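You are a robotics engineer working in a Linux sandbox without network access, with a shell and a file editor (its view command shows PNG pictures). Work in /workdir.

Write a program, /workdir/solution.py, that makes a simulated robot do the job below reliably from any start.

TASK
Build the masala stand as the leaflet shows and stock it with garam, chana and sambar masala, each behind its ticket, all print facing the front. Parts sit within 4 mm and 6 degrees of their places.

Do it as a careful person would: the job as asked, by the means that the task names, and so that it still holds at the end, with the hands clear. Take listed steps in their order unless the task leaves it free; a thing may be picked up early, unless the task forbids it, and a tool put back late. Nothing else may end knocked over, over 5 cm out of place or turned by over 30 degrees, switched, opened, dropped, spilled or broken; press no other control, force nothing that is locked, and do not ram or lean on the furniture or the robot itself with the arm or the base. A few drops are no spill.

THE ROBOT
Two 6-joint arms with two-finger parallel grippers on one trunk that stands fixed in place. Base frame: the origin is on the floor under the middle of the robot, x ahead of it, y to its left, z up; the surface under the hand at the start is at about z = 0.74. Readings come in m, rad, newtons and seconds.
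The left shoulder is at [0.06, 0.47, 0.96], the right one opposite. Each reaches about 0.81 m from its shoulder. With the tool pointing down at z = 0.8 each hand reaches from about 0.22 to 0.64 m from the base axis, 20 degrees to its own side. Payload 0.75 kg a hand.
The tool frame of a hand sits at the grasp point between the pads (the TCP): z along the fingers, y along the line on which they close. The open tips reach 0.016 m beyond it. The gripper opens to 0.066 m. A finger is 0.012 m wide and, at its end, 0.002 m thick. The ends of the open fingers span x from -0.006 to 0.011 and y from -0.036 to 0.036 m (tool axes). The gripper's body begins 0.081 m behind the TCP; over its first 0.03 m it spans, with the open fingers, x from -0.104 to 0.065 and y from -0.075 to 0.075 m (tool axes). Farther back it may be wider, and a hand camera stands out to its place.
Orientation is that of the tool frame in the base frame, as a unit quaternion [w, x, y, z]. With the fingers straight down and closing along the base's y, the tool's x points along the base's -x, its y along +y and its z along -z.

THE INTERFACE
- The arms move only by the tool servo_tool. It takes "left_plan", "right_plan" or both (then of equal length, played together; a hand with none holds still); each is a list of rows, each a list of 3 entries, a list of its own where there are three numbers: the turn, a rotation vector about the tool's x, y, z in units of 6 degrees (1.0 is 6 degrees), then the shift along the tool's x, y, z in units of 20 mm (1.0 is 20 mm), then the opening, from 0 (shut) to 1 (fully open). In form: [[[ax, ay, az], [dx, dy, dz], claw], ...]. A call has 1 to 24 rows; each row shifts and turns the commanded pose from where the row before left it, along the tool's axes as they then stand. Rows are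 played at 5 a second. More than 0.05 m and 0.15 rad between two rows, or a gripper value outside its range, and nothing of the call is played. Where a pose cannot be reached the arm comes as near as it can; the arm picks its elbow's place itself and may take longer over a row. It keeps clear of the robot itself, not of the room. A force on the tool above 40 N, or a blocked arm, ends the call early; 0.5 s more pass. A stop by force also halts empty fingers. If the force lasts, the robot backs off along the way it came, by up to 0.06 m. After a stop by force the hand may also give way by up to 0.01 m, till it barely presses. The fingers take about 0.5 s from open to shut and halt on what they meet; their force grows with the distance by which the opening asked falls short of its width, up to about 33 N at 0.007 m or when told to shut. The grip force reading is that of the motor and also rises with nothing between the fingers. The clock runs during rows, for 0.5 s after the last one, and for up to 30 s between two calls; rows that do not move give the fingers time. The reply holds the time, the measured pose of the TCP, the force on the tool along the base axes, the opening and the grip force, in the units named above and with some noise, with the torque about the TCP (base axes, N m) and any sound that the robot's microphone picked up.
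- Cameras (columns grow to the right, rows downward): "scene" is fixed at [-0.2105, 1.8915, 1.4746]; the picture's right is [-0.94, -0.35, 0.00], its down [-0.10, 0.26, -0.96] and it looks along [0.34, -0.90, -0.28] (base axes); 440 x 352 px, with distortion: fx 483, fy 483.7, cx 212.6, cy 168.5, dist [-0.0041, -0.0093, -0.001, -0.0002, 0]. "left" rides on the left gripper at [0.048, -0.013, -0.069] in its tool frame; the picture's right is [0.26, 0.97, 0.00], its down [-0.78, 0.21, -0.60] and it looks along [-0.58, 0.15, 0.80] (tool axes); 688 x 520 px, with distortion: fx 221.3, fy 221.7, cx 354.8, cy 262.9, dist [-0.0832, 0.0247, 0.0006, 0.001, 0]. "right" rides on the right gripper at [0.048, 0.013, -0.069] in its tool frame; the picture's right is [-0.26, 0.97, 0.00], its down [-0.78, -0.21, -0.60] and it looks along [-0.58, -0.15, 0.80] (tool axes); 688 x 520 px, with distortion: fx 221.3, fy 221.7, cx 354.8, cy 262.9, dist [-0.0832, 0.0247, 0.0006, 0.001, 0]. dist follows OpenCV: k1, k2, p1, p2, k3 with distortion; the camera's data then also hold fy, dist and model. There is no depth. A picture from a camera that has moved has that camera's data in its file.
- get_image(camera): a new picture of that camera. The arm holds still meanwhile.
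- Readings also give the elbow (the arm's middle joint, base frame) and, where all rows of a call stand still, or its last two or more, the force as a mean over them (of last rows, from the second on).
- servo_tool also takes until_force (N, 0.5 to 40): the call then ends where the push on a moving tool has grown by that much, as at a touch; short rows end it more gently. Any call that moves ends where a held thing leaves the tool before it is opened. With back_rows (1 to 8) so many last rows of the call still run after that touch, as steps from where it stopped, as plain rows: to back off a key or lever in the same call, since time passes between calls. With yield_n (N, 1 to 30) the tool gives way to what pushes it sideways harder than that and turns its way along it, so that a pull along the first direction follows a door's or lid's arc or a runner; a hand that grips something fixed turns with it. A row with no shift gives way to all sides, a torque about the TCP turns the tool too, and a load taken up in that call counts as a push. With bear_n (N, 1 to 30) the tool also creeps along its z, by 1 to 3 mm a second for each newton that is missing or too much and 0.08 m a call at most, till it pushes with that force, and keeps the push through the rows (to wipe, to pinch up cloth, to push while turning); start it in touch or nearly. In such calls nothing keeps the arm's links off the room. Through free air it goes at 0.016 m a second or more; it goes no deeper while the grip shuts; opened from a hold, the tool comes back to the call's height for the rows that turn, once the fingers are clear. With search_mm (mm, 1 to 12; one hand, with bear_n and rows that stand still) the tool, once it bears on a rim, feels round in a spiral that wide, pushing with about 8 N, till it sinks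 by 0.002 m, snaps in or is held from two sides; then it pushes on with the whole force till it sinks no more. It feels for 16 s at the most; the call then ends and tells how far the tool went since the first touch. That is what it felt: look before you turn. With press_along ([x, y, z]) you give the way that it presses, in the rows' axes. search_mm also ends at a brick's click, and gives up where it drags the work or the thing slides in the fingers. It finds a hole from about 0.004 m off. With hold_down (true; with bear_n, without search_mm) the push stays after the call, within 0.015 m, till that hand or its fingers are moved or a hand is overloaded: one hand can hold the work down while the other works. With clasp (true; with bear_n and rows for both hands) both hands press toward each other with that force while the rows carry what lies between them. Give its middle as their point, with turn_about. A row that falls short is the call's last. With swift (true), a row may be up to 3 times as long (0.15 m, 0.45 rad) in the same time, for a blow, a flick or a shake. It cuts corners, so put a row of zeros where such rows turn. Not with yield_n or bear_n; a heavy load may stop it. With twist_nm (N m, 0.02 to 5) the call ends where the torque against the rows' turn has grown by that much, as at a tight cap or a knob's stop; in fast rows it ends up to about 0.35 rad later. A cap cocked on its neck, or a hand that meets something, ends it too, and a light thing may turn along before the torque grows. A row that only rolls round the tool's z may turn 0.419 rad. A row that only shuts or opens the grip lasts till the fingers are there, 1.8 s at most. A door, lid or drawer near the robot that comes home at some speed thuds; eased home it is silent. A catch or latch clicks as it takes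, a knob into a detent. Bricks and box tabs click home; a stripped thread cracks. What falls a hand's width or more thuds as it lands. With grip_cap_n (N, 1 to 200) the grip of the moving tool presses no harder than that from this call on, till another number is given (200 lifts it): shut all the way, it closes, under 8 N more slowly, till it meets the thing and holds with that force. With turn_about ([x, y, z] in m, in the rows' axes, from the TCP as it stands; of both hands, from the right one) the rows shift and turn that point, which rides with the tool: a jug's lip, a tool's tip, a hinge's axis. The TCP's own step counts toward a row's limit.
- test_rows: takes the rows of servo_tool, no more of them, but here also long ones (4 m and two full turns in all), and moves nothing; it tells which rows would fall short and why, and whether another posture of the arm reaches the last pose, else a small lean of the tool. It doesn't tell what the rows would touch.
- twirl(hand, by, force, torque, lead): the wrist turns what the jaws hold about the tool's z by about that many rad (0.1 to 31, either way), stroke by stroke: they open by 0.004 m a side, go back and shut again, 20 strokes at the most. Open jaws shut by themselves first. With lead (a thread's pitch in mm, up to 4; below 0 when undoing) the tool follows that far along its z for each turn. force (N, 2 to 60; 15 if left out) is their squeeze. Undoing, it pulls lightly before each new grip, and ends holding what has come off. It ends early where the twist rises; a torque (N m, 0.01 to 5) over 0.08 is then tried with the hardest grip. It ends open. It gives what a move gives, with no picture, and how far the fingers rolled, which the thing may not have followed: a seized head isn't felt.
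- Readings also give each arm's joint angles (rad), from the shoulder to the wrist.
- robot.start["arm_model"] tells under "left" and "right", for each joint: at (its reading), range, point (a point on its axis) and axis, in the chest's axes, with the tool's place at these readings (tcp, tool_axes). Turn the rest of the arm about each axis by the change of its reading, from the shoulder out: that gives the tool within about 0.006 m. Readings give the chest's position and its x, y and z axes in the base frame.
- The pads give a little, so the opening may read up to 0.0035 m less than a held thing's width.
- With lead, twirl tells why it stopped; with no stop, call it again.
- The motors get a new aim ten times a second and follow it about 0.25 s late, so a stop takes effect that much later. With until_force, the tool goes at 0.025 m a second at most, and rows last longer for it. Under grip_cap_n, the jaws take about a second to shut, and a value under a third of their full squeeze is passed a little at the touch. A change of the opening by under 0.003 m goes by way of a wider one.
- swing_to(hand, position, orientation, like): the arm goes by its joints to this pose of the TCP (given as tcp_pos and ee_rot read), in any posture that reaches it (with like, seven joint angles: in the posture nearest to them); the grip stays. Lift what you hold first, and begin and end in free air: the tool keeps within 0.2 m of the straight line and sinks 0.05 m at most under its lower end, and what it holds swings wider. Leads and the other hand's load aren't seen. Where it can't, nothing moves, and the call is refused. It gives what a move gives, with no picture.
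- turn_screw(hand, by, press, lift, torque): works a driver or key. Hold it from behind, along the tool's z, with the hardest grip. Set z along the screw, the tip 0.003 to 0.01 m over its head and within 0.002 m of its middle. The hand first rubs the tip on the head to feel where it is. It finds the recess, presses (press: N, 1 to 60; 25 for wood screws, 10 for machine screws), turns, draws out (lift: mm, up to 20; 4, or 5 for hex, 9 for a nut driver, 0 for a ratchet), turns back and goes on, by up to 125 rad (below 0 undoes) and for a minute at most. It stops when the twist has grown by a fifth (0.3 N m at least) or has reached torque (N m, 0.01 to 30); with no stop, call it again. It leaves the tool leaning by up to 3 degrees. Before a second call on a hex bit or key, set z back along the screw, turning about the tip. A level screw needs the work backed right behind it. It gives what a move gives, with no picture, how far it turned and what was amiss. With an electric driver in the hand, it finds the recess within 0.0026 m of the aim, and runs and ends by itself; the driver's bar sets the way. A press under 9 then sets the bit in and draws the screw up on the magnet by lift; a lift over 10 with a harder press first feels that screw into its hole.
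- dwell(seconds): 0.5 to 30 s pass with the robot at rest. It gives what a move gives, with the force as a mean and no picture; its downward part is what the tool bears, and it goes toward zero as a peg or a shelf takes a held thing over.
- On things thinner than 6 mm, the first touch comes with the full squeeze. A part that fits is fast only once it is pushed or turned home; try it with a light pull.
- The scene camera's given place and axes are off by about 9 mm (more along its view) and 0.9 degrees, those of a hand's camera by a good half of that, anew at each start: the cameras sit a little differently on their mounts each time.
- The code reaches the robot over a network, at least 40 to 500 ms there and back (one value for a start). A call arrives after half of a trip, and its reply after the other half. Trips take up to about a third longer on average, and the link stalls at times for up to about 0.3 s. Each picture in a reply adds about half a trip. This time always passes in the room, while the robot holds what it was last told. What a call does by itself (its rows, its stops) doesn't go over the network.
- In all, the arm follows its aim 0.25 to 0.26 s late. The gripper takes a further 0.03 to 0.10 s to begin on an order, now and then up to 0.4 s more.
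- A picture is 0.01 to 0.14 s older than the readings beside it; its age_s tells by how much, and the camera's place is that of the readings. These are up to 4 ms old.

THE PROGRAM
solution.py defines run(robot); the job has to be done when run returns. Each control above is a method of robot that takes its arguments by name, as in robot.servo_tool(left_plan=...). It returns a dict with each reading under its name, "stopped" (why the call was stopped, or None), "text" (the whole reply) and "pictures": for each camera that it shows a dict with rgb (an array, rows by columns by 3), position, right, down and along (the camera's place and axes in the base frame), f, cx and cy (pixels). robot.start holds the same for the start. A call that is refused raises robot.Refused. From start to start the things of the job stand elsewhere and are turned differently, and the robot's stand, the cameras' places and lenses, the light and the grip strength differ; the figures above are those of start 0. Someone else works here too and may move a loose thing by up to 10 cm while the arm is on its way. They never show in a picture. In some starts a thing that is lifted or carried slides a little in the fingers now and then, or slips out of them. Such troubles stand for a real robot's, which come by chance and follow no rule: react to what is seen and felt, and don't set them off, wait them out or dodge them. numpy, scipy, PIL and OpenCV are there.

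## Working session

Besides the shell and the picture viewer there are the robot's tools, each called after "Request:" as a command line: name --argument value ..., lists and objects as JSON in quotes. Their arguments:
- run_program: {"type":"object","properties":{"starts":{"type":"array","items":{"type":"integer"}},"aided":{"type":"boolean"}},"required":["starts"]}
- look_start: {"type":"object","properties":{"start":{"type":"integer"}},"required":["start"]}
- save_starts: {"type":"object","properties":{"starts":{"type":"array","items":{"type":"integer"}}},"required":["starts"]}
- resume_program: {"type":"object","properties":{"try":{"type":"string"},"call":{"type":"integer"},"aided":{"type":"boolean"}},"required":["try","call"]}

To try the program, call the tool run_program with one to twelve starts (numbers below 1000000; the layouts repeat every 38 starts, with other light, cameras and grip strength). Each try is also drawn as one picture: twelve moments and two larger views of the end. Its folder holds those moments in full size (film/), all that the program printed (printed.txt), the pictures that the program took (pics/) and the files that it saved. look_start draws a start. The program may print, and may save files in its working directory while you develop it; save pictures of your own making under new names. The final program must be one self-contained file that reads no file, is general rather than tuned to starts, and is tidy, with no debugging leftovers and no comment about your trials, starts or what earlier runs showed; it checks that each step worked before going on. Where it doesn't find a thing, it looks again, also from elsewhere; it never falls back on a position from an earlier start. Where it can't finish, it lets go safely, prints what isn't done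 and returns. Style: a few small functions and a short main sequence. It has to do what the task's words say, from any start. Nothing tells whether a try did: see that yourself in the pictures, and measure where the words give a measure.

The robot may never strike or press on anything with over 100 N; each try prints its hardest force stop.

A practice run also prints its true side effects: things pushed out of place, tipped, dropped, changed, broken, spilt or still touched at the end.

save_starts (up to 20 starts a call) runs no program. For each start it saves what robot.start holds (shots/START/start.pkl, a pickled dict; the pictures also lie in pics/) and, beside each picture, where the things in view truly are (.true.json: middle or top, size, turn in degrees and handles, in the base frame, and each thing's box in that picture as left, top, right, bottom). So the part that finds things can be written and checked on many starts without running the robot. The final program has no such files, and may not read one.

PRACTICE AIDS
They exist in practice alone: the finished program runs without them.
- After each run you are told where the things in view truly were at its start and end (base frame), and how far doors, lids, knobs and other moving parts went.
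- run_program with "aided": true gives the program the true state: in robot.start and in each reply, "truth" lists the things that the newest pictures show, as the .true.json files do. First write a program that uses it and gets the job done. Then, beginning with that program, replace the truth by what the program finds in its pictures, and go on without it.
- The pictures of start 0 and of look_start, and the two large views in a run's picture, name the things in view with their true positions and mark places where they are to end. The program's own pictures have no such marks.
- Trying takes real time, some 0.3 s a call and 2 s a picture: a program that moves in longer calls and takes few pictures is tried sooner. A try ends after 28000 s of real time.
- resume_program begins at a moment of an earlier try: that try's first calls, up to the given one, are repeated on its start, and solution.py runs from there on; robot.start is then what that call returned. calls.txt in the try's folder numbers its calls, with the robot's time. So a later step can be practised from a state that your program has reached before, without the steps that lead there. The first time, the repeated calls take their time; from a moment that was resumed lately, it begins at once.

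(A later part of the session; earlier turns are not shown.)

View /workdir/v/a.png

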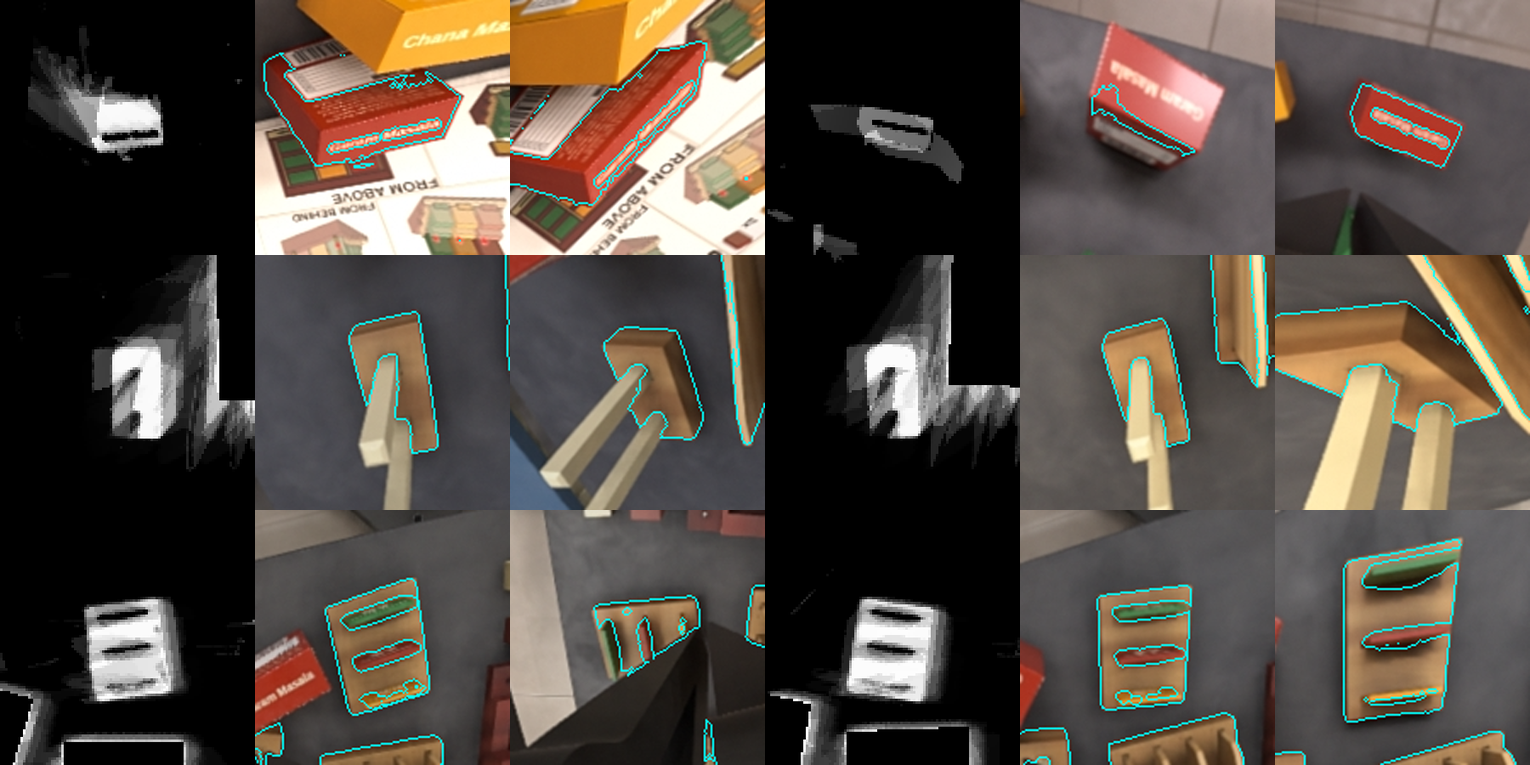

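Request:
run_program --starts '[24,25,26,27,28,29,30,31,32,33,34,35]' --aided true

```text
start 24: the program ran to its end; ended at 135 s after 66 calls; force stops 0; side effects: none; picture: runs/019_start24/film.png
truly, at the start (base frame, m): stepped stand base middle [0.549, -0.06, 0.78], turned -95.0 degrees; lane divider middle [0.585, -0.278, 0.802], turned -88.0 degrees; lane divider middle [0.586, -0.314, 0.802], turned -88.0 degrees; lane divider middle [0.587, -0.35, 0.802], turned -88.0 degrees; lane divider middle [0.589, -0.386, 0.802], turned -88.0 degrees; header post middle [0.629, -0.46, 0.838], turned -105.0 degrees; header post middle [0.677, -0.473, 0.838], turned -105.0 degrees; header sign middle [0.347, -0.025, 0.775], turned -84.0 degrees; ticket rail middle [0.277, -0.035, 0.75], turned -89.0 degrees; price ticket middle [0.338, -0.358, 0.767], turned -118.0 degrees; price ticket middle [0.373, -0.377, 0.767], turned -118.0 degrees; price ticket middle [0.303, -0.339, 0.767], turned -118.0 degrees; organic chana masala box middle [0.295, 0.214, 0.795], turned 76.0 degrees; organic garam masala box middle [0.353, 0.334, 0.795], turned -47.0 degrees; organic sambar masala box middle [0.526, 0.424, 0.795], turned -19.0 degrees; organic garam masala box middle [0.436, 0.215, 0.795], turned -87.0 degrees
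truly, at the end (base frame, m): stepped stand base middle [0.549, -0.06, 0.78], turned -95.0 degrees; lane divider middle [0.585, -0.278, 0.802], turned -88.0 degrees; lane divider middle [0.586, -0.314, 0.802], turned -88.0 degrees; lane divider middle [0.587, -0.35, 0.802], turned -88.0 degrees; lane divider middle [0.589, -0.386, 0.802], turned -88.0 degrees; header post middle [0.629, -0.46, 0.838], turned -105.0 degrees; header post middle [0.677, -0.473, 0.838], turned -105.0 degrees; header sign middle [0.347, -0.025, 0.775], turned -84.0 degrees; ticket rail middle [0.277, -0.035, 0.75], turned -89.0 degrees; price ticket middle [0.338, -0.358, 0.767], turned -118.0 degrees; price ticket middle [0.373, -0.377, 0.767], turned -118.0 degrees; price ticket middle [0.303, -0.339, 0.767], turned -118.0 degrees; organic chana masala box middle [0.295, 0.214, 0.795], turned 76.0 degrees; organic garam masala box middle [0.353, 0.334, 0.795], turned -47.0 degrees; organic sambar masala box middle [0.526, 0.424, 0.795], turned -19.0 degrees; organic garam masala box middle [0.436, 0.215, 0.795], turned -87.0 degrees
24 26 gauge [-3.2  0.9] 2.0 mrad, worst 0.9 mm 204

start 25: the program ran to its end; ended at 163 s after 65 calls; force stops 0; side effects: none; picture: runs/019_start25/film.png
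truly, at the start (base frame, m): stepped stand base middle [0.631, -0.108, 0.78], turned -180.0 degrees; lane divider middle [0.654, -0.284, 0.802], turned -86.0 degrees; lane divider middle [0.656, -0.32, 0.802], turned -86.0 degrees; lane divider middle [0.659, -0.356, 0.802], turned -86.0 degrees; lane divider middle [0.662, -0.392, 0.802], turned -86.0 degrees; header post middle [0.455, -0.46, 0.838], turned -116.0 degrees; header post middle [0.5, -0.482, 0.838], turned -116.0 degrees; header sign middle [0.411, -0.047, 0.775], turned -101.0 degrees; ticket rail middle [0.319, -0.03, 0.75], turned 85.0 degrees; price ticket middle [0.428, -0.339, 0.767], turned -98.0 degrees; price ticket middle [0.467, -0.344, 0.767], turned -98.0 degrees; price ticket middle [0.388, -0.333, 0.767], turned -98.0 degrees; organic chana masala box middle [0.367, 0.218, 0.795], turned -87.0 degrees; organic garam masala box middle [0.502, 0.093, 0.795], turned 77.0 degrees; organic sambar masala box middle [0.662, 0.413, 0.795], turned 162.0 degrees; organic garam masala box middle [0.432, 0.314, 0.795], turned 82.0 degrees
truly, at the end (base frame, m): stepped stand base middle [0.631, -0.108, 0.78], turned -180.0 degrees; lane divider middle [0.654, -0.284, 0.802], turned -86.0 degrees; lane divider middle [0.656, -0.32, 0.802], turned -86.0 degrees; lane divider middle [0.659, -0.356, 0.802], turned -86.0 degrees; lane divider middle [0.662, -0.392, 0.802], turned -86.0 degrees; header post middle [0.455, -0.46, 0.838], turned -116.0 degrees; header post middle [0.5, -0.482, 0.838], turned -116.0 degrees; header sign middle [0.411, -0.047, 0.775], turned -101.0 degrees; ticket rail middle [0.319, -0.03, 0.75], turned 85.0 degrees; price ticket middle [0.428, -0.339, 0.767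], turned -98.0 degrees; price ticket middle [0.467, -0.344, 0.767], turned -98.0 degrees; price ticket middle [0.388, -0.333, 0.767], turned -98.0 degrees; organic chana masala box middle [0.367, 0.218, 0.795], turned -87.0 degrees; organic garam masala box middle [0.502, 0.093, 0.795], turned 77.0 degrees; organic sambar masala box middle [0.662, 0.413, 0.795], turned 162.0 degrees; organic garam masala box middle [0.432, 0.314, 0.795], turned 82.0 degrees
24 26 gauge [-2.5 -5.7] -4.9 mrad, worst 2.9 mm 215

start 26: the program ran to its end; ended at 146 s after 67 calls; force stops 0; side effects: none; picture: runs/019_start26/film.png
truly, at the start (base frame, m): stepped stand base middle [0.629, 0.118, 0.78], turned 2.0 degrees; lane divider middle [0.577, -0.07, 0.802], turned -82.0 degrees; lane divider middle [0.582, -0.106, 0.802], turned -82.0 degrees; lane divider middle [0.587, -0.142, 0.802], turned -82.0 degrees; lane divider middle [0.592, -0.177, 0.802], turned -82.0 degrees; header post middle [0.575, -0.271, 0.838], turned -111.0 degrees; header post middle [0.622, -0.289, 0.838], turned -111.0 degrees; header sign middle [0.371, 0.141, 0.775], turned -84.0 degrees; ticket rail middle [0.283, 0.156, 0.75], turned -92.0 degrees; price ticket middle [0.371, -0.126, 0.767], turned -108.0 degrees; price ticket middle [0.409, -0.139, 0.767], turned -108.0 degrees; price ticket middle [0.334, -0.114, 0.767], turned -108.0 degrees; organic chana masala box middle [0.293, 0.426, 0.795], turned -127.0 degrees; organic garam masala box middle [0.309, 0.668, 0.795], turned 150.0 degrees; organic sambar masala box middle [0.341, 0.545, 0.795], turned -87.0 degrees; organic garam masala box middle [0.448, 0.429, 0.795], turned -104.0 degrees
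truly, at the end (base frame, m): stepped stand base middle [0.629, 0.118, 0.78], turned 2.0 degrees; lane divider middle [0.577, -0.07, 0.802], turned -82.0 degrees; lane divider middle [0.582, -0.106, 0.802], turned -82.0 degrees; lane divider middle [0.587, -0.142, 0.802], turned -82.0 degrees; lane divider middle [0.592, -0.177, 0.802], turned -82.0 degrees; header post middle [0.575, -0.271, 0.838], turned -111.0 degrees; header post middle [0.622, -0.289, 0.838], turned -111.0 degrees; header sign middle [0.371, 0.141, 0.775], turned -84.0 degrees; ticket rail middle [0.283, 0.156, 0.75], turned -92.0 degrees; price ticket middle [0.371, -0.126, 0.767], turned -108.0 degrees; price ticket middle [0.409, -0.139, 0.767], turned -108.0 degrees; price ticket middle [0.334, -0.114, 0.767], turned -108.0 degrees; organic chana masala box middle [0.293, 0.426, 0.795], turned -127.0 degrees; organic garam masala box middle [0.309, 0.668, 0.795], turned 150.0 degrees; organic sambar masala box middle [0.341, 0.545, 0.795], turned -87.0 degrees; organic garam masala box middle [0.448, 0.429, 0.795], turned -104.0 degrees
24 25 gauge [-3.4  5. ] -7.9 mrad, worst 118.3 mm 213

start 27: the program ran to its end; ended at 138 s after 66 calls; force stops 0; side effects: none; picture: runs/019_start27/film.png
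truly, at the start (base frame, m): stepped stand base middle [0.562, 0.04, 0.78], turned 180.0 degrees; lane divider middle [0.542, -0.13, 0.802], turned -86.0 degrees; lane divider middle [0.545, -0.166, 0.802], turned -86.0 degrees; lane divider middle [0.547, -0.202, 0.802], turned -86.0 degrees; lane divider middle [0.55, -0.238, 0.802], turned -86.0 degrees; header post middle [0.593, -0.35, 0.838], turned -74.0 degrees; header post middle [0.641, -0.336, 0.838], turned -74.0 degrees; header sign middle [0.349, 0.138, 0.775], turned -93.0 degrees; ticket rail middle [0.273, 0.082, 0.75], turned -88.0 degrees; price ticket middle [0.354, -0.227, 0.767], turned -90.0 degrees; price ticket middle [0.394, -0.227, 0.767], turned -90.0 degrees; price ticket middle [0.314, -0.227, 0.767], turned -90.0 degrees; organic chana masala box middle [0.291, 0.355, 0.795], turned 102.0 degrees; organic garam masala box middle [0.386, 0.448, 0.795], turned -140.0 degrees; organic sambar masala box middle [0.641, 0.549, 0.795], turned 139.0 degrees; organic garam masala box middle [0.44, 0.325, 0.795], turned -85.0 degrees
truly, at the end (base frame, m): stepped stand base middle [0.562, 0.04, 0.78], turned 180.0 degrees; lane divider middle [0.542, -0.13, 0.802], turned -86.0 degrees; lane divider middle [0.545, -0.166, 0.802], turned -86.0 degrees; lane divider middle [0.547, -0.202, 0.802], turned -86.0 degrees; lane divider middle [0.55, -0.238, 0.802], turned -86.0 degrees; header post middle [0.593, -0.35, 0.838], turned -74.0 degrees; header post middle [0.641, -0.336, 0.838], turned -74.0 degrees; header sign middle [0.349, 0.138, 0.775], turned -93.0 degrees; ticket rail middle [0.273, 0.082, 0.75], turned -88.0 degrees; price ticket middle [0.354, -0.227, 0.767], turned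 -90.0 degrees; price ticket middle [0.394, -0.227, 0.767], turned -90.0 degrees; price ticket middle [0.314, -0.227, 0.767], turned -90.0 degrees; organic chana masala box middle [0.291, 0.355, 0.795], turned 102.0 degrees; organic garam masala box middle [0.386, 0.448, 0.795], turned -140.0 degrees; organic sambar masala box middle [0.641, 0.549, 0.795], turned 139.0 degrees; organic garam masala box middle [0.44, 0.325, 0.795], turned -85.0 degrees
24 23 gauge [  4.9 -17.5] -2.5 mrad, worst 117.8 mm 212

start 28: the program ran to its end; ended at 151 s after 65 calls; force stops 0; side effects: none; picture: runs/019_start28/film.png
truly, at the start (base frame, m): stepped stand base middle [0.595, -0.062, 0.78], turned -177.0 degrees; lane divider middle [0.585, -0.234, 0.802], turned -96.0 degrees; lane divider middle [0.581, -0.27, 0.802], turned -96.0 degrees; lane divider middle [0.578, -0.306, 0.802], turned -96.0 degrees; lane divider middle [0.574, -0.342, 0.802], turned -96.0 degrees; header post middle [0.478, -0.457, 0.838], turned -66.0 degrees; header post middle [0.524, -0.436, 0.838], turned -66.0 degrees; header sign middle [0.396, -0.054, 0.775], turned -91.0 degrees; ticket rail middle [0.337, -0.009, 0.75], turned -85.0 degrees; price ticket middle [0.401, -0.334, 0.767], turned -90.0 degrees; price ticket middle [0.441, -0.333, 0.767], turned -90.0 degrees; price ticket middle [0.361, -0.334, 0.767], turned -90.0 degrees; organic chana masala box middle [0.357, 0.253, 0.795], turned -72.0 degrees; organic garam masala box middle [0.334, 0.482, 0.795], turned 89.0 degrees; organic sambar masala box middle [0.337, 0.4, 0.795], turned 172.0 degrees; organic garam masala box middle [0.515, 0.229, 0.795], turned 84.0 degrees
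truly, at the end (base frame, m): stepped stand base middle [0.595, -0.062, 0.78], turned -177.0 degrees; lane divider middle [0.585, -0.234, 0.802], turned -96.0 degrees; lane divider middle [0.581, -0.27, 0.802], turned -96.0 degrees; lane divider middle [0.578, -0.306, 0.802], turned -96.0 degrees; lane divider middle [0.574, -0.342, 0.802], turned -96.0 degrees; header post middle [0.478, -0.457, 0.838], turned -66.0 degrees; header post middle [0.524, -0.436, 0.838], turned -66.0 degrees; header sign middle [0.396, -0.054, 0.775], turned -91.0 degrees; ticket rail middle [0.337, -0.009, 0.75], turned -85.0 degrees; price ticket middle [0.401, -0.334, 0.767], turned -90.0 degrees; price ticket middle [0.361, -0.334, 0.767], turned -90.0 degrees; organic chana masala box middle [0.357, 0.253, 0.795], turned -72.0 degrees; organic garam masala box middle [0.334, 0.482, 0.795], turned 89.0 degrees; organic sambar masala box middle [0.337, 0.4, 0.795], turned 172.0 degrees; organic garam masala box middle [0.515, 0.229, 0.795], turned 84.0 degrees; organic chana masala box middle [0.465, 0.358, 0.795], turned -76.0 degrees
24 26 gauge [ 1.3 -0.8] -0.0 mrad, worst 0.7 mm 213

start 29: the program ran to its end; ended at 134 s after 66 calls; force stops 0; side effects: none; picture: runs/019_start29/film.png
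truly, at the start (base frame, m): stepped stand base middle [0.566, 0.07, 0.78], turned -89.0 degrees; lane divider middle [0.6, -0.173, 0.802], turned -90.0 degrees; lane divider middle [0.6, -0.209, 0.802], turned -90.0 degrees; lane divider middle [0.6, -0.245, 0.802], turned -90.0 degrees; lane divider middle [0.6, -0.281, 0.802], turned -90.0 degrees; header post middle [0.502, -0.355, 0.838], turned -115.0 degrees; header post middle [0.547, -0.375, 0.838], turned -115.0 degrees; header sign middle [0.348, 0.014, 0.775], turned -90.0 degrees; ticket rail middle [0.392, 0.063, 0.75], turned -91.0 degrees; price ticket middle [0.329, -0.211, 0.767], turned -87.0 degrees; price ticket middle [0.369, -0.209, 0.767], turned -87.0 degrees; price ticket middle [0.289, -0.213, 0.767], turned -87.0 degrees; organic chana masala box middle [0.3, 0.388, 0.795], turned 176.0 degrees; organic garam masala box middle [0.457, 0.553, 0.795], turned 151.0 degrees; organic sambar masala box middle [0.297, 0.474, 0.795], turned 55.0 degrees; organic garam masala box middle [0.65, 0.375, 0.795], turned -92.0 degrees
truly, at the end (base frame, m): stepped stand base middle [0.566, 0.07, 0.78], turned -89.0 degrees; lane divider middle [0.6, -0.173, 0.802], turned -90.0 degrees; lane divider middle [0.6, -0.209, 0.802], turned -90.0 degrees; lane divider middle [0.6, -0.245, 0.802], turned -90.0 degrees; lane divider middle [0.6, -0.281, 0.802], turned -90.0 degrees; header post middle [0.547, -0.375, 0.838], turned -115.0 degrees; header sign middle [0.348, 0.014, 0.775], turned -90.0 degrees; ticket rail middle [0.392, 0.063, 0.75], turned -91.0 degrees; price ticket middle [0.329, -0.211, 0.767], turned -87.0 degrees; price ticket middle [0.289, -0.213, 0.767], turned -87.0 degrees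; organic chana masala box middle [0.3, 0.388, 0.795], turned 176.0 degrees; organic garam masala box middle [0.457, 0.553, 0.795], turned 151.0 degrees; organic sambar masala box middle [0.297, 0.474, 0.795], turned 55.0 degrees; organic garam masala box middle [0.65, 0.375, 0.795], turned -92.0 degrees; organic chana masala box middle [0.417, 0.45, 0.795], turned 119.0 degrees; organic sambar masala box middle [0.483, 0.292, 0.795], turned 132.0 degrees
24 26 gauge [0.  1.9] 7.6 mrad, worst 0.9 mm 209

start 30: the program ran to its end; ended at 150 s after 65 calls; force stops 0; side effects: none; picture: runs/019_start30/film.png
truly, at the start (base frame, m): stepped stand base middle [0.543, -0.05, 0.78], turned -90.0 degrees; lane divider middle [0.556, -0.277, 0.802], turned -99.0 degrees; lane divider middle [0.55, -0.312, 0.802], turned -99.0 degrees; lane divider middle [0.544, -0.348, 0.802], turned -99.0 degrees; lane divider middle [0.538, -0.383, 0.802], turned -99.0 degrees; header post middle [0.564, -0.507, 0.838], turned -62.0 degrees; header sign middle [0.383, -0.037, 0.775], turned -88.0 degrees; ticket rail middle [0.274, -0.025, 0.75], turned -88.0 degrees; price ticket middle [0.32, -0.272, 0.767], turned -82.0 degrees; price ticket middle [0.359, -0.267, 0.767], turned -82.0 degrees; price ticket middle [0.28, -0.278, 0.767], turned -82.0 degrees; organic chana masala box middle [0.299, 0.191, 0.795], turned 79.0 degrees; organic garam masala box middle [0.345, 0.285, 0.795], turned 175.0 degrees; organic sambar masala box middle [0.373, 0.402, 0.795], turned 1.0 degrees; organic garam masala box middle [0.433, 0.201, 0.795], turned -94.0 degrees; organic chana masala box middle [0.425, 0.312, 0.795], turned -85.0 degrees
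truly, at the end (base frame, m): stepped stand base middle [0.543, -0.05, 0.78], turned -90.0 degrees; lane divider middle [0.556, -0.277, 0.802], turned -99.0 degrees; lane divider middle [0.55, -0.312, 0.802], turned -99.0 degrees; lane divider middle [0.544, -0.348, 0.802], turned -99.0 degrees; lane divider middle [0.538, -0.383, 0.802], turned -99.0 degrees; header post middle [0.609, -0.484, 0.838], turned -62.0 degrees; header sign middle [0.383, -0.037, 0.775], turned -88.0 degrees; ticket rail middle [0.274, -0.025, 0.75], turned -88.0 degrees; price ticket middle [0.32, -0.272, 0.767], turned -82.0 degrees; price ticket middle [0.359, -0.267, 0.767], turned -82.0 degrees; price ticket middle [0.28, -0.278, 0.767], turned -82.0 degrees; organic chana masala box middle [0.299, 0.191, 0.795], turned 79.0 degrees; organic garam masala box middle [0.345, 0.285, 0.795], turned 175.0 degrees; organic sambar masala box middle [0.373, 0.402, 0.795], turned 1.0 degrees; organic garam masala box middle [0.433, 0.201, 0.795], turned -94.0 degrees; organic chana masala box middle [0.425, 0.312, 0.795], turned -85.0 degrees
24 26 gauge [-3.   3.8] 18.4 mrad, worst 3.1 mm 226

start 31: the program ran to its end; ended at 155 s after 65 calls; force stops 0; side effects: none; picture: runs/019_start31/film.png
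truly, at the start (base frame, m): stepped stand base middle [0.646, -0.067, 0.78], turned 178.0 degrees; lane divider middle [0.631, -0.248, 0.802], turned -87.0 degrees; lane divider middle [0.633, -0.284, 0.802], turned -87.0 degrees; lane divider middle [0.635, -0.32, 0.802], turned -87.0 degrees; lane divider middle [0.637, -0.356, 0.802], turned -87.0 degrees; header post middle [0.638, -0.479, 0.838], turned -113.0 degrees; header post middle [0.684, -0.498, 0.838], turned -113.0 degrees; header sign middle [0.387, -0.062, 0.775], turned -86.0 degrees; ticket rail middle [0.317, -0.037, 0.75], turned -86.0 degrees; price ticket middle [0.367, -0.283, 0.767], turned -100.0 degrees; price ticket middle [0.406, -0.29, 0.767], turned -100.0 degrees; price ticket middle [0.327, -0.276, 0.767], turned -100.0 degrees; organic chana masala box middle [0.592, 0.292, 0.795], turned -93.0 degrees; organic garam masala box middle [0.334, 0.3, 0.795], turned 121.0 degrees; organic sambar masala box middle [0.425, 0.405, 0.795], turned -17.0 degrees; organic garam masala box middle [0.443, 0.224, 0.795], turned -106.0 degrees
truly, at the end (base frame, m): stepped stand base middle [0.646, -0.067, 0.78], turned 178.0 degrees; lane divider middle [0.631, -0.248, 0.802], turned -87.0 degrees; lane divider middle [0.633, -0.284, 0.802], turned -87.0 degrees; lane divider middle [0.635, -0.32, 0.802], turned -87.0 degrees; lane divider middle [0.637, -0.356, 0.802], turned -87.0 degrees; header post middle [0.638, -0.479, 0.838], turned -113.0 degrees; header post middle [0.684, -0.498, 0.838], turned -113.0 degrees; header sign middle [0.387, -0.062, 0.775], turned -86.0 degrees; ticket rail middle [0.317, -0.037, 0.75], turned -86.0 degrees; price ticket middle [0.367, -0.283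, 0.767], turned -100.0 degrees; price ticket middle [0.327, -0.276, 0.767], turned -100.0 degrees; organic chana masala box middle [0.592, 0.292, 0.795], turned -93.0 degrees; organic garam masala box middle [0.334, 0.3, 0.795], turned 121.0 degrees; organic sambar masala box middle [0.425, 0.405, 0.795], turned -17.0 degrees; organic garam masala box middle [0.443, 0.224, 0.795], turned -106.0 degrees; organic chana masala box middle [0.307, 0.196, 0.795], turned 107.0 degrees
24 23 gauge [ -0.3 -18.7] -24.3 mrad, worst 132.2 mm 222

start 32: the program ran to its end; ended at 132 s after 65 calls; force stops 0; side effects: none; picture: runs/019_start32/film.png
truly, at the start (base frame, m): stepped stand base middle [0.53, 0.018, 0.78], turned -89.0 degrees; lane divider middle [0.517, -0.182, 0.802], turned -91.0 degrees; lane divider middle [0.516, -0.218, 0.802], turned -91.0 degrees; lane divider middle [0.516, -0.254, 0.802], turned -91.0 degrees; lane divider middle [0.516, -0.29, 0.802], turned -91.0 degrees; header post middle [0.606, -0.401, 0.838], turned -84.0 degrees; header post middle [0.655, -0.396, 0.838], turned -84.0 degrees; header sign middle [0.361, 0.088, 0.775], turned -92.0 degrees; ticket rail middle [0.277, 0.071, 0.75], turned -89.0 degrees; price ticket middle [0.337, -0.216, 0.767], turned -95.0 degrees; price ticket middle [0.377, -0.219, 0.767], turned -95.0 degrees; price ticket middle [0.298, -0.212, 0.767], turned -95.0 degrees; organic chana masala box middle [0.292, 0.375, 0.795], turned -39.0 degrees; organic garam masala box middle [0.57, 0.537, 0.795], turned -93.0 degrees; organic sambar masala box middle [0.387, 0.543, 0.795], turned -169.0 degrees; organic garam masala box middle [0.439, 0.311, 0.795], turned -97.0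 degrees
truly, at the end (base frame, m): stepped stand base middle [0.53, 0.018, 0.78], turned -89.0 degrees; lane divider middle [0.517, -0.182, 0.802], turned -91.0 degrees; lane divider middle [0.516, -0.218, 0.802], turned -91.0 degrees; lane divider middle [0.516, -0.254, 0.802], turned -91.0 degrees; lane divider middle [0.516, -0.29, 0.802], turned -91.0 degrees; header post middle [0.606, -0.401, 0.838], turned -84.0 degrees; header post middle [0.655, -0.396, 0.838], turned -84.0 degrees; header sign middle [0.361, 0.088, 0.775], turned -92.0 degrees; ticket rail middle [0.277, 0.071, 0.75], turned -89.0 degrees; price ticket middle [0.337, -0.216, 0.767], turned -95.0 degrees; price ticket middle [0.377, -0.219, 0.767], turned -95.0 degrees; price ticket middle [0.298, -0.212, 0.767], turned -95.0 degrees; organic chana masala box middle [0.292, 0.375, 0.795], turned -39.0 degrees; organic garam masala box middle [0.57, 0.537, 0.795], turned -93.0 degrees; organic sambar masala box middle [0.387, 0.543, 0.795], turned -169.0 degrees; organic garam masala box middle [0.439, 0.311, 0.795], turned -97.0 degrees
24 23 gauge [ 13.7 -13.1] 30.5 mrad, worst 150.8 mm 200

start 33: the program ran to its end; ended at 136 s after 65 calls; force stops 0; side effects: none; picture: runs/019_start33/film.png
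truly, at the start (base frame, m): stepped stand base middle [0.535, -0.006, 0.78], turned -92.0 degrees; lane divider middle [0.515, -0.225, 0.802], turned -90.0 degrees; lane divider middle [0.515, -0.261, 0.802], turned -90.0 degrees; lane divider middle [0.515, -0.297, 0.802], turned -90.0 degrees; lane divider middle [0.515, -0.333, 0.802], turned -90.0 degrees; header post middle [0.524, -0.411, 0.838], turned -115.0 degrees; header post middle [0.569, -0.432, 0.838], turned -115.0 degrees; header sign middle [0.372, -0.036, 0.775], turned -88.0 degrees; ticket rail middle [0.324, -0.002, 0.75], turned -90.0 degrees; price ticket middle [0.314, -0.251, 0.767], turned -89.0 degrees; price ticket middle [0.354, -0.25, 0.767], turned -89.0 degrees; price ticket middle [0.274, -0.251, 0.767], turned -89.0 degrees; organic chana masala box middle [0.303, 0.322, 0.795], turned -110.0 degrees; organic garam masala box middle [0.356, 0.459, 0.795], turned -166.0 degrees; organic sambar masala box middle [0.386, 0.364, 0.795], turned -81.0 degrees; organic garam masala box middle [0.471, 0.265, 0.795], turned 73.0 degrees
truly, at the end (base frame, m): stepped stand base middle [0.535, -0.006, 0.78], turned -92.0 degrees; lane divider middle [0.515, -0.225, 0.802], turned -90.0 degrees; lane divider middle [0.515, -0.261, 0.802], turned -90.0 degrees; lane divider middle [0.515, -0.297, 0.802], turned -90.0 degrees; lane divider middle [0.515, -0.333, 0.802], turned -90.0 degrees; header post middle [0.524, -0.411, 0.838], turned -115.0 degrees; header post middle [0.569, -0.432, 0.838], turned -115.0 degrees; header sign middle [0.372, -0.036, 0.775], turned -88.0 degrees; ticket rail middle [0.324, -0.002, 0.75], turned -90.0 degrees; price ticket middle [0.314, -0.251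, 0.767], turned -89.0 degrees; price ticket middle [0.354, -0.25, 0.767], turned -89.0 degrees; price ticket middle [0.274, -0.251, 0.767], turned -89.0 degrees; organic chana masala box middle [0.303, 0.322, 0.795], turned -110.0 degrees; organic garam masala box middle [0.356, 0.459, 0.795], turned -166.0 degrees; organic sambar masala box middle [0.386, 0.364, 0.795], turned -81.0 degrees; organic garam masala box middle [0.471, 0.265, 0.795], turned 73.0 degrees
24 26 gauge [ 2.9 -0.4] -1.1 mrad, worst 0.8 mm 204

start 34: the program ran to its end; ended at 142 s after 65 calls; force stops 0; side effects: none; picture: runs/019_start34/film.png
truly, at the start (base frame, m): stepped stand base middle [0.559, 0.04, 0.78], turned 178.0 degrees; lane divider middle [0.581, -0.158, 0.802], turned -90.0 degrees; lane divider middle [0.581, -0.194, 0.802], turned -90.0 degrees; lane divider middle [0.581, -0.23, 0.802], turned -90.0 degrees; lane divider middle [0.581, -0.266, 0.802], turned -90.0 degrees; header post middle [0.506, -0.335, 0.838], turned -99.0 degrees; header post middle [0.556, -0.343, 0.838], turned -99.0 degrees; header sign middle [0.356, 0.086, 0.775], turned -92.0 degrees; ticket rail middle [0.298, 0.08, 0.75], turned -87.0 degrees; price ticket middle [0.396, -0.162, 0.767], turned -107.0 degrees; price ticket middle [0.434, -0.174, 0.767], turned -107.0 degrees; price ticket middle [0.358, -0.15, 0.767], turned -107.0 degrees; organic chana masala box middle [0.317, 0.298, 0.795], turned -95.0 degrees; organic garam masala box middle [0.284, 0.455, 0.795], turned -84.0 degrees; organic sambar masala box middle [0.369, 0.427, 0.795], turned -119.0 degrees; organic garam masala box middle [0.47, 0.305, 0.795], turned -113.0 degrees
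truly, at the end (base frame, m): stepped stand base middle [0.559, 0.04, 0.78], turned 178.0 degrees; lane divider middle [0.581, -0.158, 0.802], turned -90.0 degrees; lane divider middle [0.581, -0.194, 0.802], turned -90.0 degrees; lane divider middle [0.581, -0.23, 0.802], turned -90.0 degrees; lane divider middle [0.581, -0.266, 0.802], turned -90.0 degrees; header post middle [0.506, -0.335, 0.838], turned -99.0 degrees; header post middle [0.556, -0.343, 0.838], turned -99.0 degrees; header sign middle [0.356, 0.086, 0.775], turned -92.0 degrees; ticket rail middle [0.298, 0.08, 0.75], turned -87.0 degrees; price ticket middle [0.396, -0.162, 0.767], turned -107.0 degrees; price ticket middle [0.434, -0.174, 0.767], turned -107.0 degrees; price ticket middle [0.358, -0.15, 0.767], turned -107.0 degrees; organic chana masala box middle [0.317, 0.298, 0.795], turned -95.0 degrees; organic garam masala box middle [0.284, 0.455, 0.795], turned -84.0 degrees; organic sambar masala box middle [0.369, 0.427, 0.795], turned -119.0 degrees; organic garam masala box middle [0.47, 0.305, 0.795], turned -113.0 degrees
24 26 gauge [-0.6 -2.4] -6.5 mrad, worst 0.6 mm 209

start 35: the program ran to its end; ended at 142 s after 66 calls; force stops 0; side effects: none; picture: runs/019_start35/film.png
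truly, at the start (base frame, m): stepped stand base middle [0.566, 0.155, 0.78], turned -86.0 degrees; lane divider middle [0.543, -0.08, 0.802], turned -99.0 degrees; lane divider middle [0.537, -0.116, 0.802], turned -99.0 degrees; lane divider middle [0.532, -0.151, 0.802], turned -99.0 degrees; lane divider middle [0.527, -0.187, 0.802], turned -99.0 degrees; header post middle [0.618, -0.296, 0.838], turned -64.0 degrees; header post middle [0.663, -0.275, 0.838], turned -64.0 degrees; header sign middle [0.372, 0.127, 0.775], turned -96.0 degrees; ticket rail middle [0.286, 0.128, 0.75], turned -90.0 degrees; price ticket middle [0.315, -0.141, 0.767], turned -84.0 degrees; price ticket middle [0.355, -0.137, 0.767], turned -84.0 degrees; price ticket middle [0.275, -0.145, 0.767], turned -84.0 degrees; organic chana masala box middle [0.307, 0.43, 0.795], turned -101.0 degrees; organic garam masala box middle [0.435, 0.655, 0.795], turned 36.0 degrees; organic sambar masala box middle [0.4, 0.508, 0.795], turned -81.0 degrees; organic garam masala box middle [0.558, 0.618, 0.795], turned -111.0 degrees
truly, at the end (base frame, m): stepped stand base middle [0.566, 0.155, 0.78], turned -86.0 degrees; lane divider middle [0.543, -0.08, 0.802], turned -99.0 degrees; lane divider middle [0.537, -0.116, 0.802], turned -99.0 degrees; lane divider middle [0.532, -0.151, 0.802], turned -99.0 degrees; lane divider middle [0.527, -0.187, 0.802], turned -99.0 degrees; header post middle [0.618, -0.296, 0.838], turned -64.0 degrees; header post middle [0.663, -0.275, 0.838], turned -64.0 degrees; header sign middle [0.372, 0.127, 0.775], turned -96.0 degrees; ticket rail middle [0.286, 0.128, 0.75], turned -90.0 degrees; price ticket middle [0.315, -0.141, 0.767], turned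 -84.0 degrees; price ticket middle [0.355, -0.137, 0.767], turned -84.0 degrees; price ticket middle [0.275, -0.145, 0.767], turned -84.0 degrees; organic chana masala box middle [0.307, 0.43, 0.795], turned -101.0 degrees; organic garam masala box middle [0.435, 0.655, 0.795], turned 36.0 degrees; organic sambar masala box middle [0.4, 0.508, 0.795], turned -81.0 degrees; organic garam masala box middle [0.558, 0.618, 0.795], turned -111.0 degrees
24 26 gauge [-1.6 -4.9] -13.3 mrad, worst 0.8 mm 212
```

Request:
run_program --starts '[36,37]' --aided true

```text
start 36: the program ran to its end; ended at 154 s after 66 calls; force stops 0; side effects: none; picture: runs/020_start36/film.png
truly, at the start (base frame, m): stepped stand base middle [0.559, -0.1, 0.78], turned -89.0 degrees; lane divider middle [0.61, -0.32, 0.802], turned -88.0 degrees; lane divider middle [0.612, -0.356, 0.802], turned -88.0 degrees; lane divider middle [0.613, -0.392, 0.802], turned -88.0 degrees; lane divider middle [0.615, -0.428, 0.802], turned -88.0 degrees; header post middle [0.677, -0.548, 0.838], turned -91.0 degrees; header post middle [0.727, -0.549, 0.838], turned -91.0 degrees; header sign middle [0.396, -0.15, 0.775], turned -91.0 degrees; ticket rail middle [0.335, -0.133, 0.75], turned -93.0 degrees; price ticket middle [0.408, -0.414, 0.767], turned -61.0 degrees; price ticket middle [0.443, -0.395, 0.767], turned -61.0 degrees; price ticket middle [0.373, -0.434, 0.767], turned -61.0 degrees; organic chana masala box middle [0.476, 0.348, 0.795], turned 7.0 degrees; organic garam masala box middle [0.342, 0.296, 0.795], turned 143.0 degrees; organic sambar masala box middle [0.433, 0.266, 0.795], turned -99.0 degrees; organic garam masala box middle [0.525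, 0.159, 0.795], turned -103.0 degrees
truly, at the end (base frame, m): stepped stand base middle [0.559, -0.1, 0.78], turned -89.0 degrees; lane divider middle [0.61, -0.32, 0.802], turned -88.0 degrees; lane divider middle [0.612, -0.356, 0.802], turned -88.0 degrees; lane divider middle [0.613, -0.392, 0.802], turned -88.0 degrees; lane divider middle [0.615, -0.428, 0.802], turned -88.0 degrees; header post middle [0.677, -0.548, 0.838], turned -91.0 degrees; header post middle [0.727, -0.549, 0.838], turned -91.0 degrees; header sign middle [0.396, -0.15, 0.775], turned -91.0 degrees; ticket rail middle [0.335, -0.133, 0.75], turned -93.0 degrees; price ticket middle [0.443, -0.395, 0.767], turned -61.0 degrees; organic chana masala box middle [0.476, 0.348, 0.795], turned 7.0 degrees; organic garam masala box middle [0.342, 0.296, 0.795], turned 143.0 degrees; organic sambar masala box middle [0.433, 0.266, 0.795], turned -99.0 degrees; organic garam masala box middle [0.525, 0.159, 0.795], turned -103.0 degrees; organic chana masala box middle [0.333, 0.095, 0.795], turned 166.0 degrees; organic sambar masala box middle [0.73, 0.108, 0.795], turned -94.0 degrees
24 23 gauge [10.1 -5. ] 54.6 mrad, worst 128.2 mm 193

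start 37: the program ran to its end; ended at 152 s after 65 calls; force stops 0; side effects: none; picture: runs/020_start37/film.png
truly, at the start (base frame, m): stepped stand base middle [0.527, 0.049, 0.78], turned -85.0 degrees; lane divider middle [0.553, -0.168, 0.802], turned -93.0 degrees; lane divider middle [0.55, -0.204, 0.802], turned -93.0 degrees; lane divider middle [0.548, -0.24, 0.802], turned -93.0 degrees; lane divider middle [0.546, -0.276, 0.802], turned -93.0 degrees; header post middle [0.65, -0.351, 0.838], turned -99.0 degrees; header post middle [0.699, -0.359, 0.838], turned -99.0 degrees; header sign middle [0.349, 0.044, 0.775], turned -89.0 degrees; ticket rail middle [0.289, 0.073, 0.75], turned -91.0 degrees; price ticket middle [0.333, -0.204, 0.767], turned -122.0 degrees; price ticket middle [0.367, -0.226, 0.767], turned -122.0 degrees; price ticket middle [0.299, -0.183, 0.767], turned -122.0 degrees; organic chana masala box middle [0.271, 0.294, 0.795], turned -110.0 degrees; organic garam masala box middle [0.319, 0.409, 0.795], turned -97.0 degrees; organic sambar masala box middle [0.433, 0.402, 0.795], turned -83.0 degrees; organic garam masala box middle [0.467, 0.282, 0.795], turned -165.0 degrees
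truly, at the end (base frame, m): stepped stand base middle [0.527, 0.049, 0.78], turned -85.0 degrees; lane divider middle [0.553, -0.168, 0.802], turned -93.0 degrees; lane divider middle [0.55, -0.204, 0.802], turned -93.0 degrees; lane divider middle [0.548, -0.24, 0.802], turned -93.0 degrees; lane divider middle [0.546, -0.276, 0.802], turned -93.0 degrees; header post middle [0.65, -0.351, 0.838], turned -99.0 degrees; header post middle [0.699, -0.359, 0.838], turned -99.0 degrees; header sign middle [0.349, 0.044, 0.775], turned -89.0 degrees; ticket rail middle [0.289, 0.073, 0.75], turned -91.0 degrees; price ticket middle [0.333, -0.204, 0.767], turned -122.0 degrees; price ticket middle [0.367, -0.226, 0.767], turned -122.0 degrees; price ticket middle [0.299, -0.183, 0.767], turned -122.0 degrees; organic chana masala box middle [0.271, 0.294, 0.795], turned -110.0 degrees; organic garam masala box middle [0.319, 0.409, 0.795], turned -97.0 degrees; organic sambar masala box middle [0.433, 0.402, 0.795], turned -83.0 degrees; organic garam masala box middle [0.467, 0.282, 0.795], turned -165.0 degrees
24 26 gauge [2.9 0.5] -3.2 mrad, worst 0.7 mm 190
```

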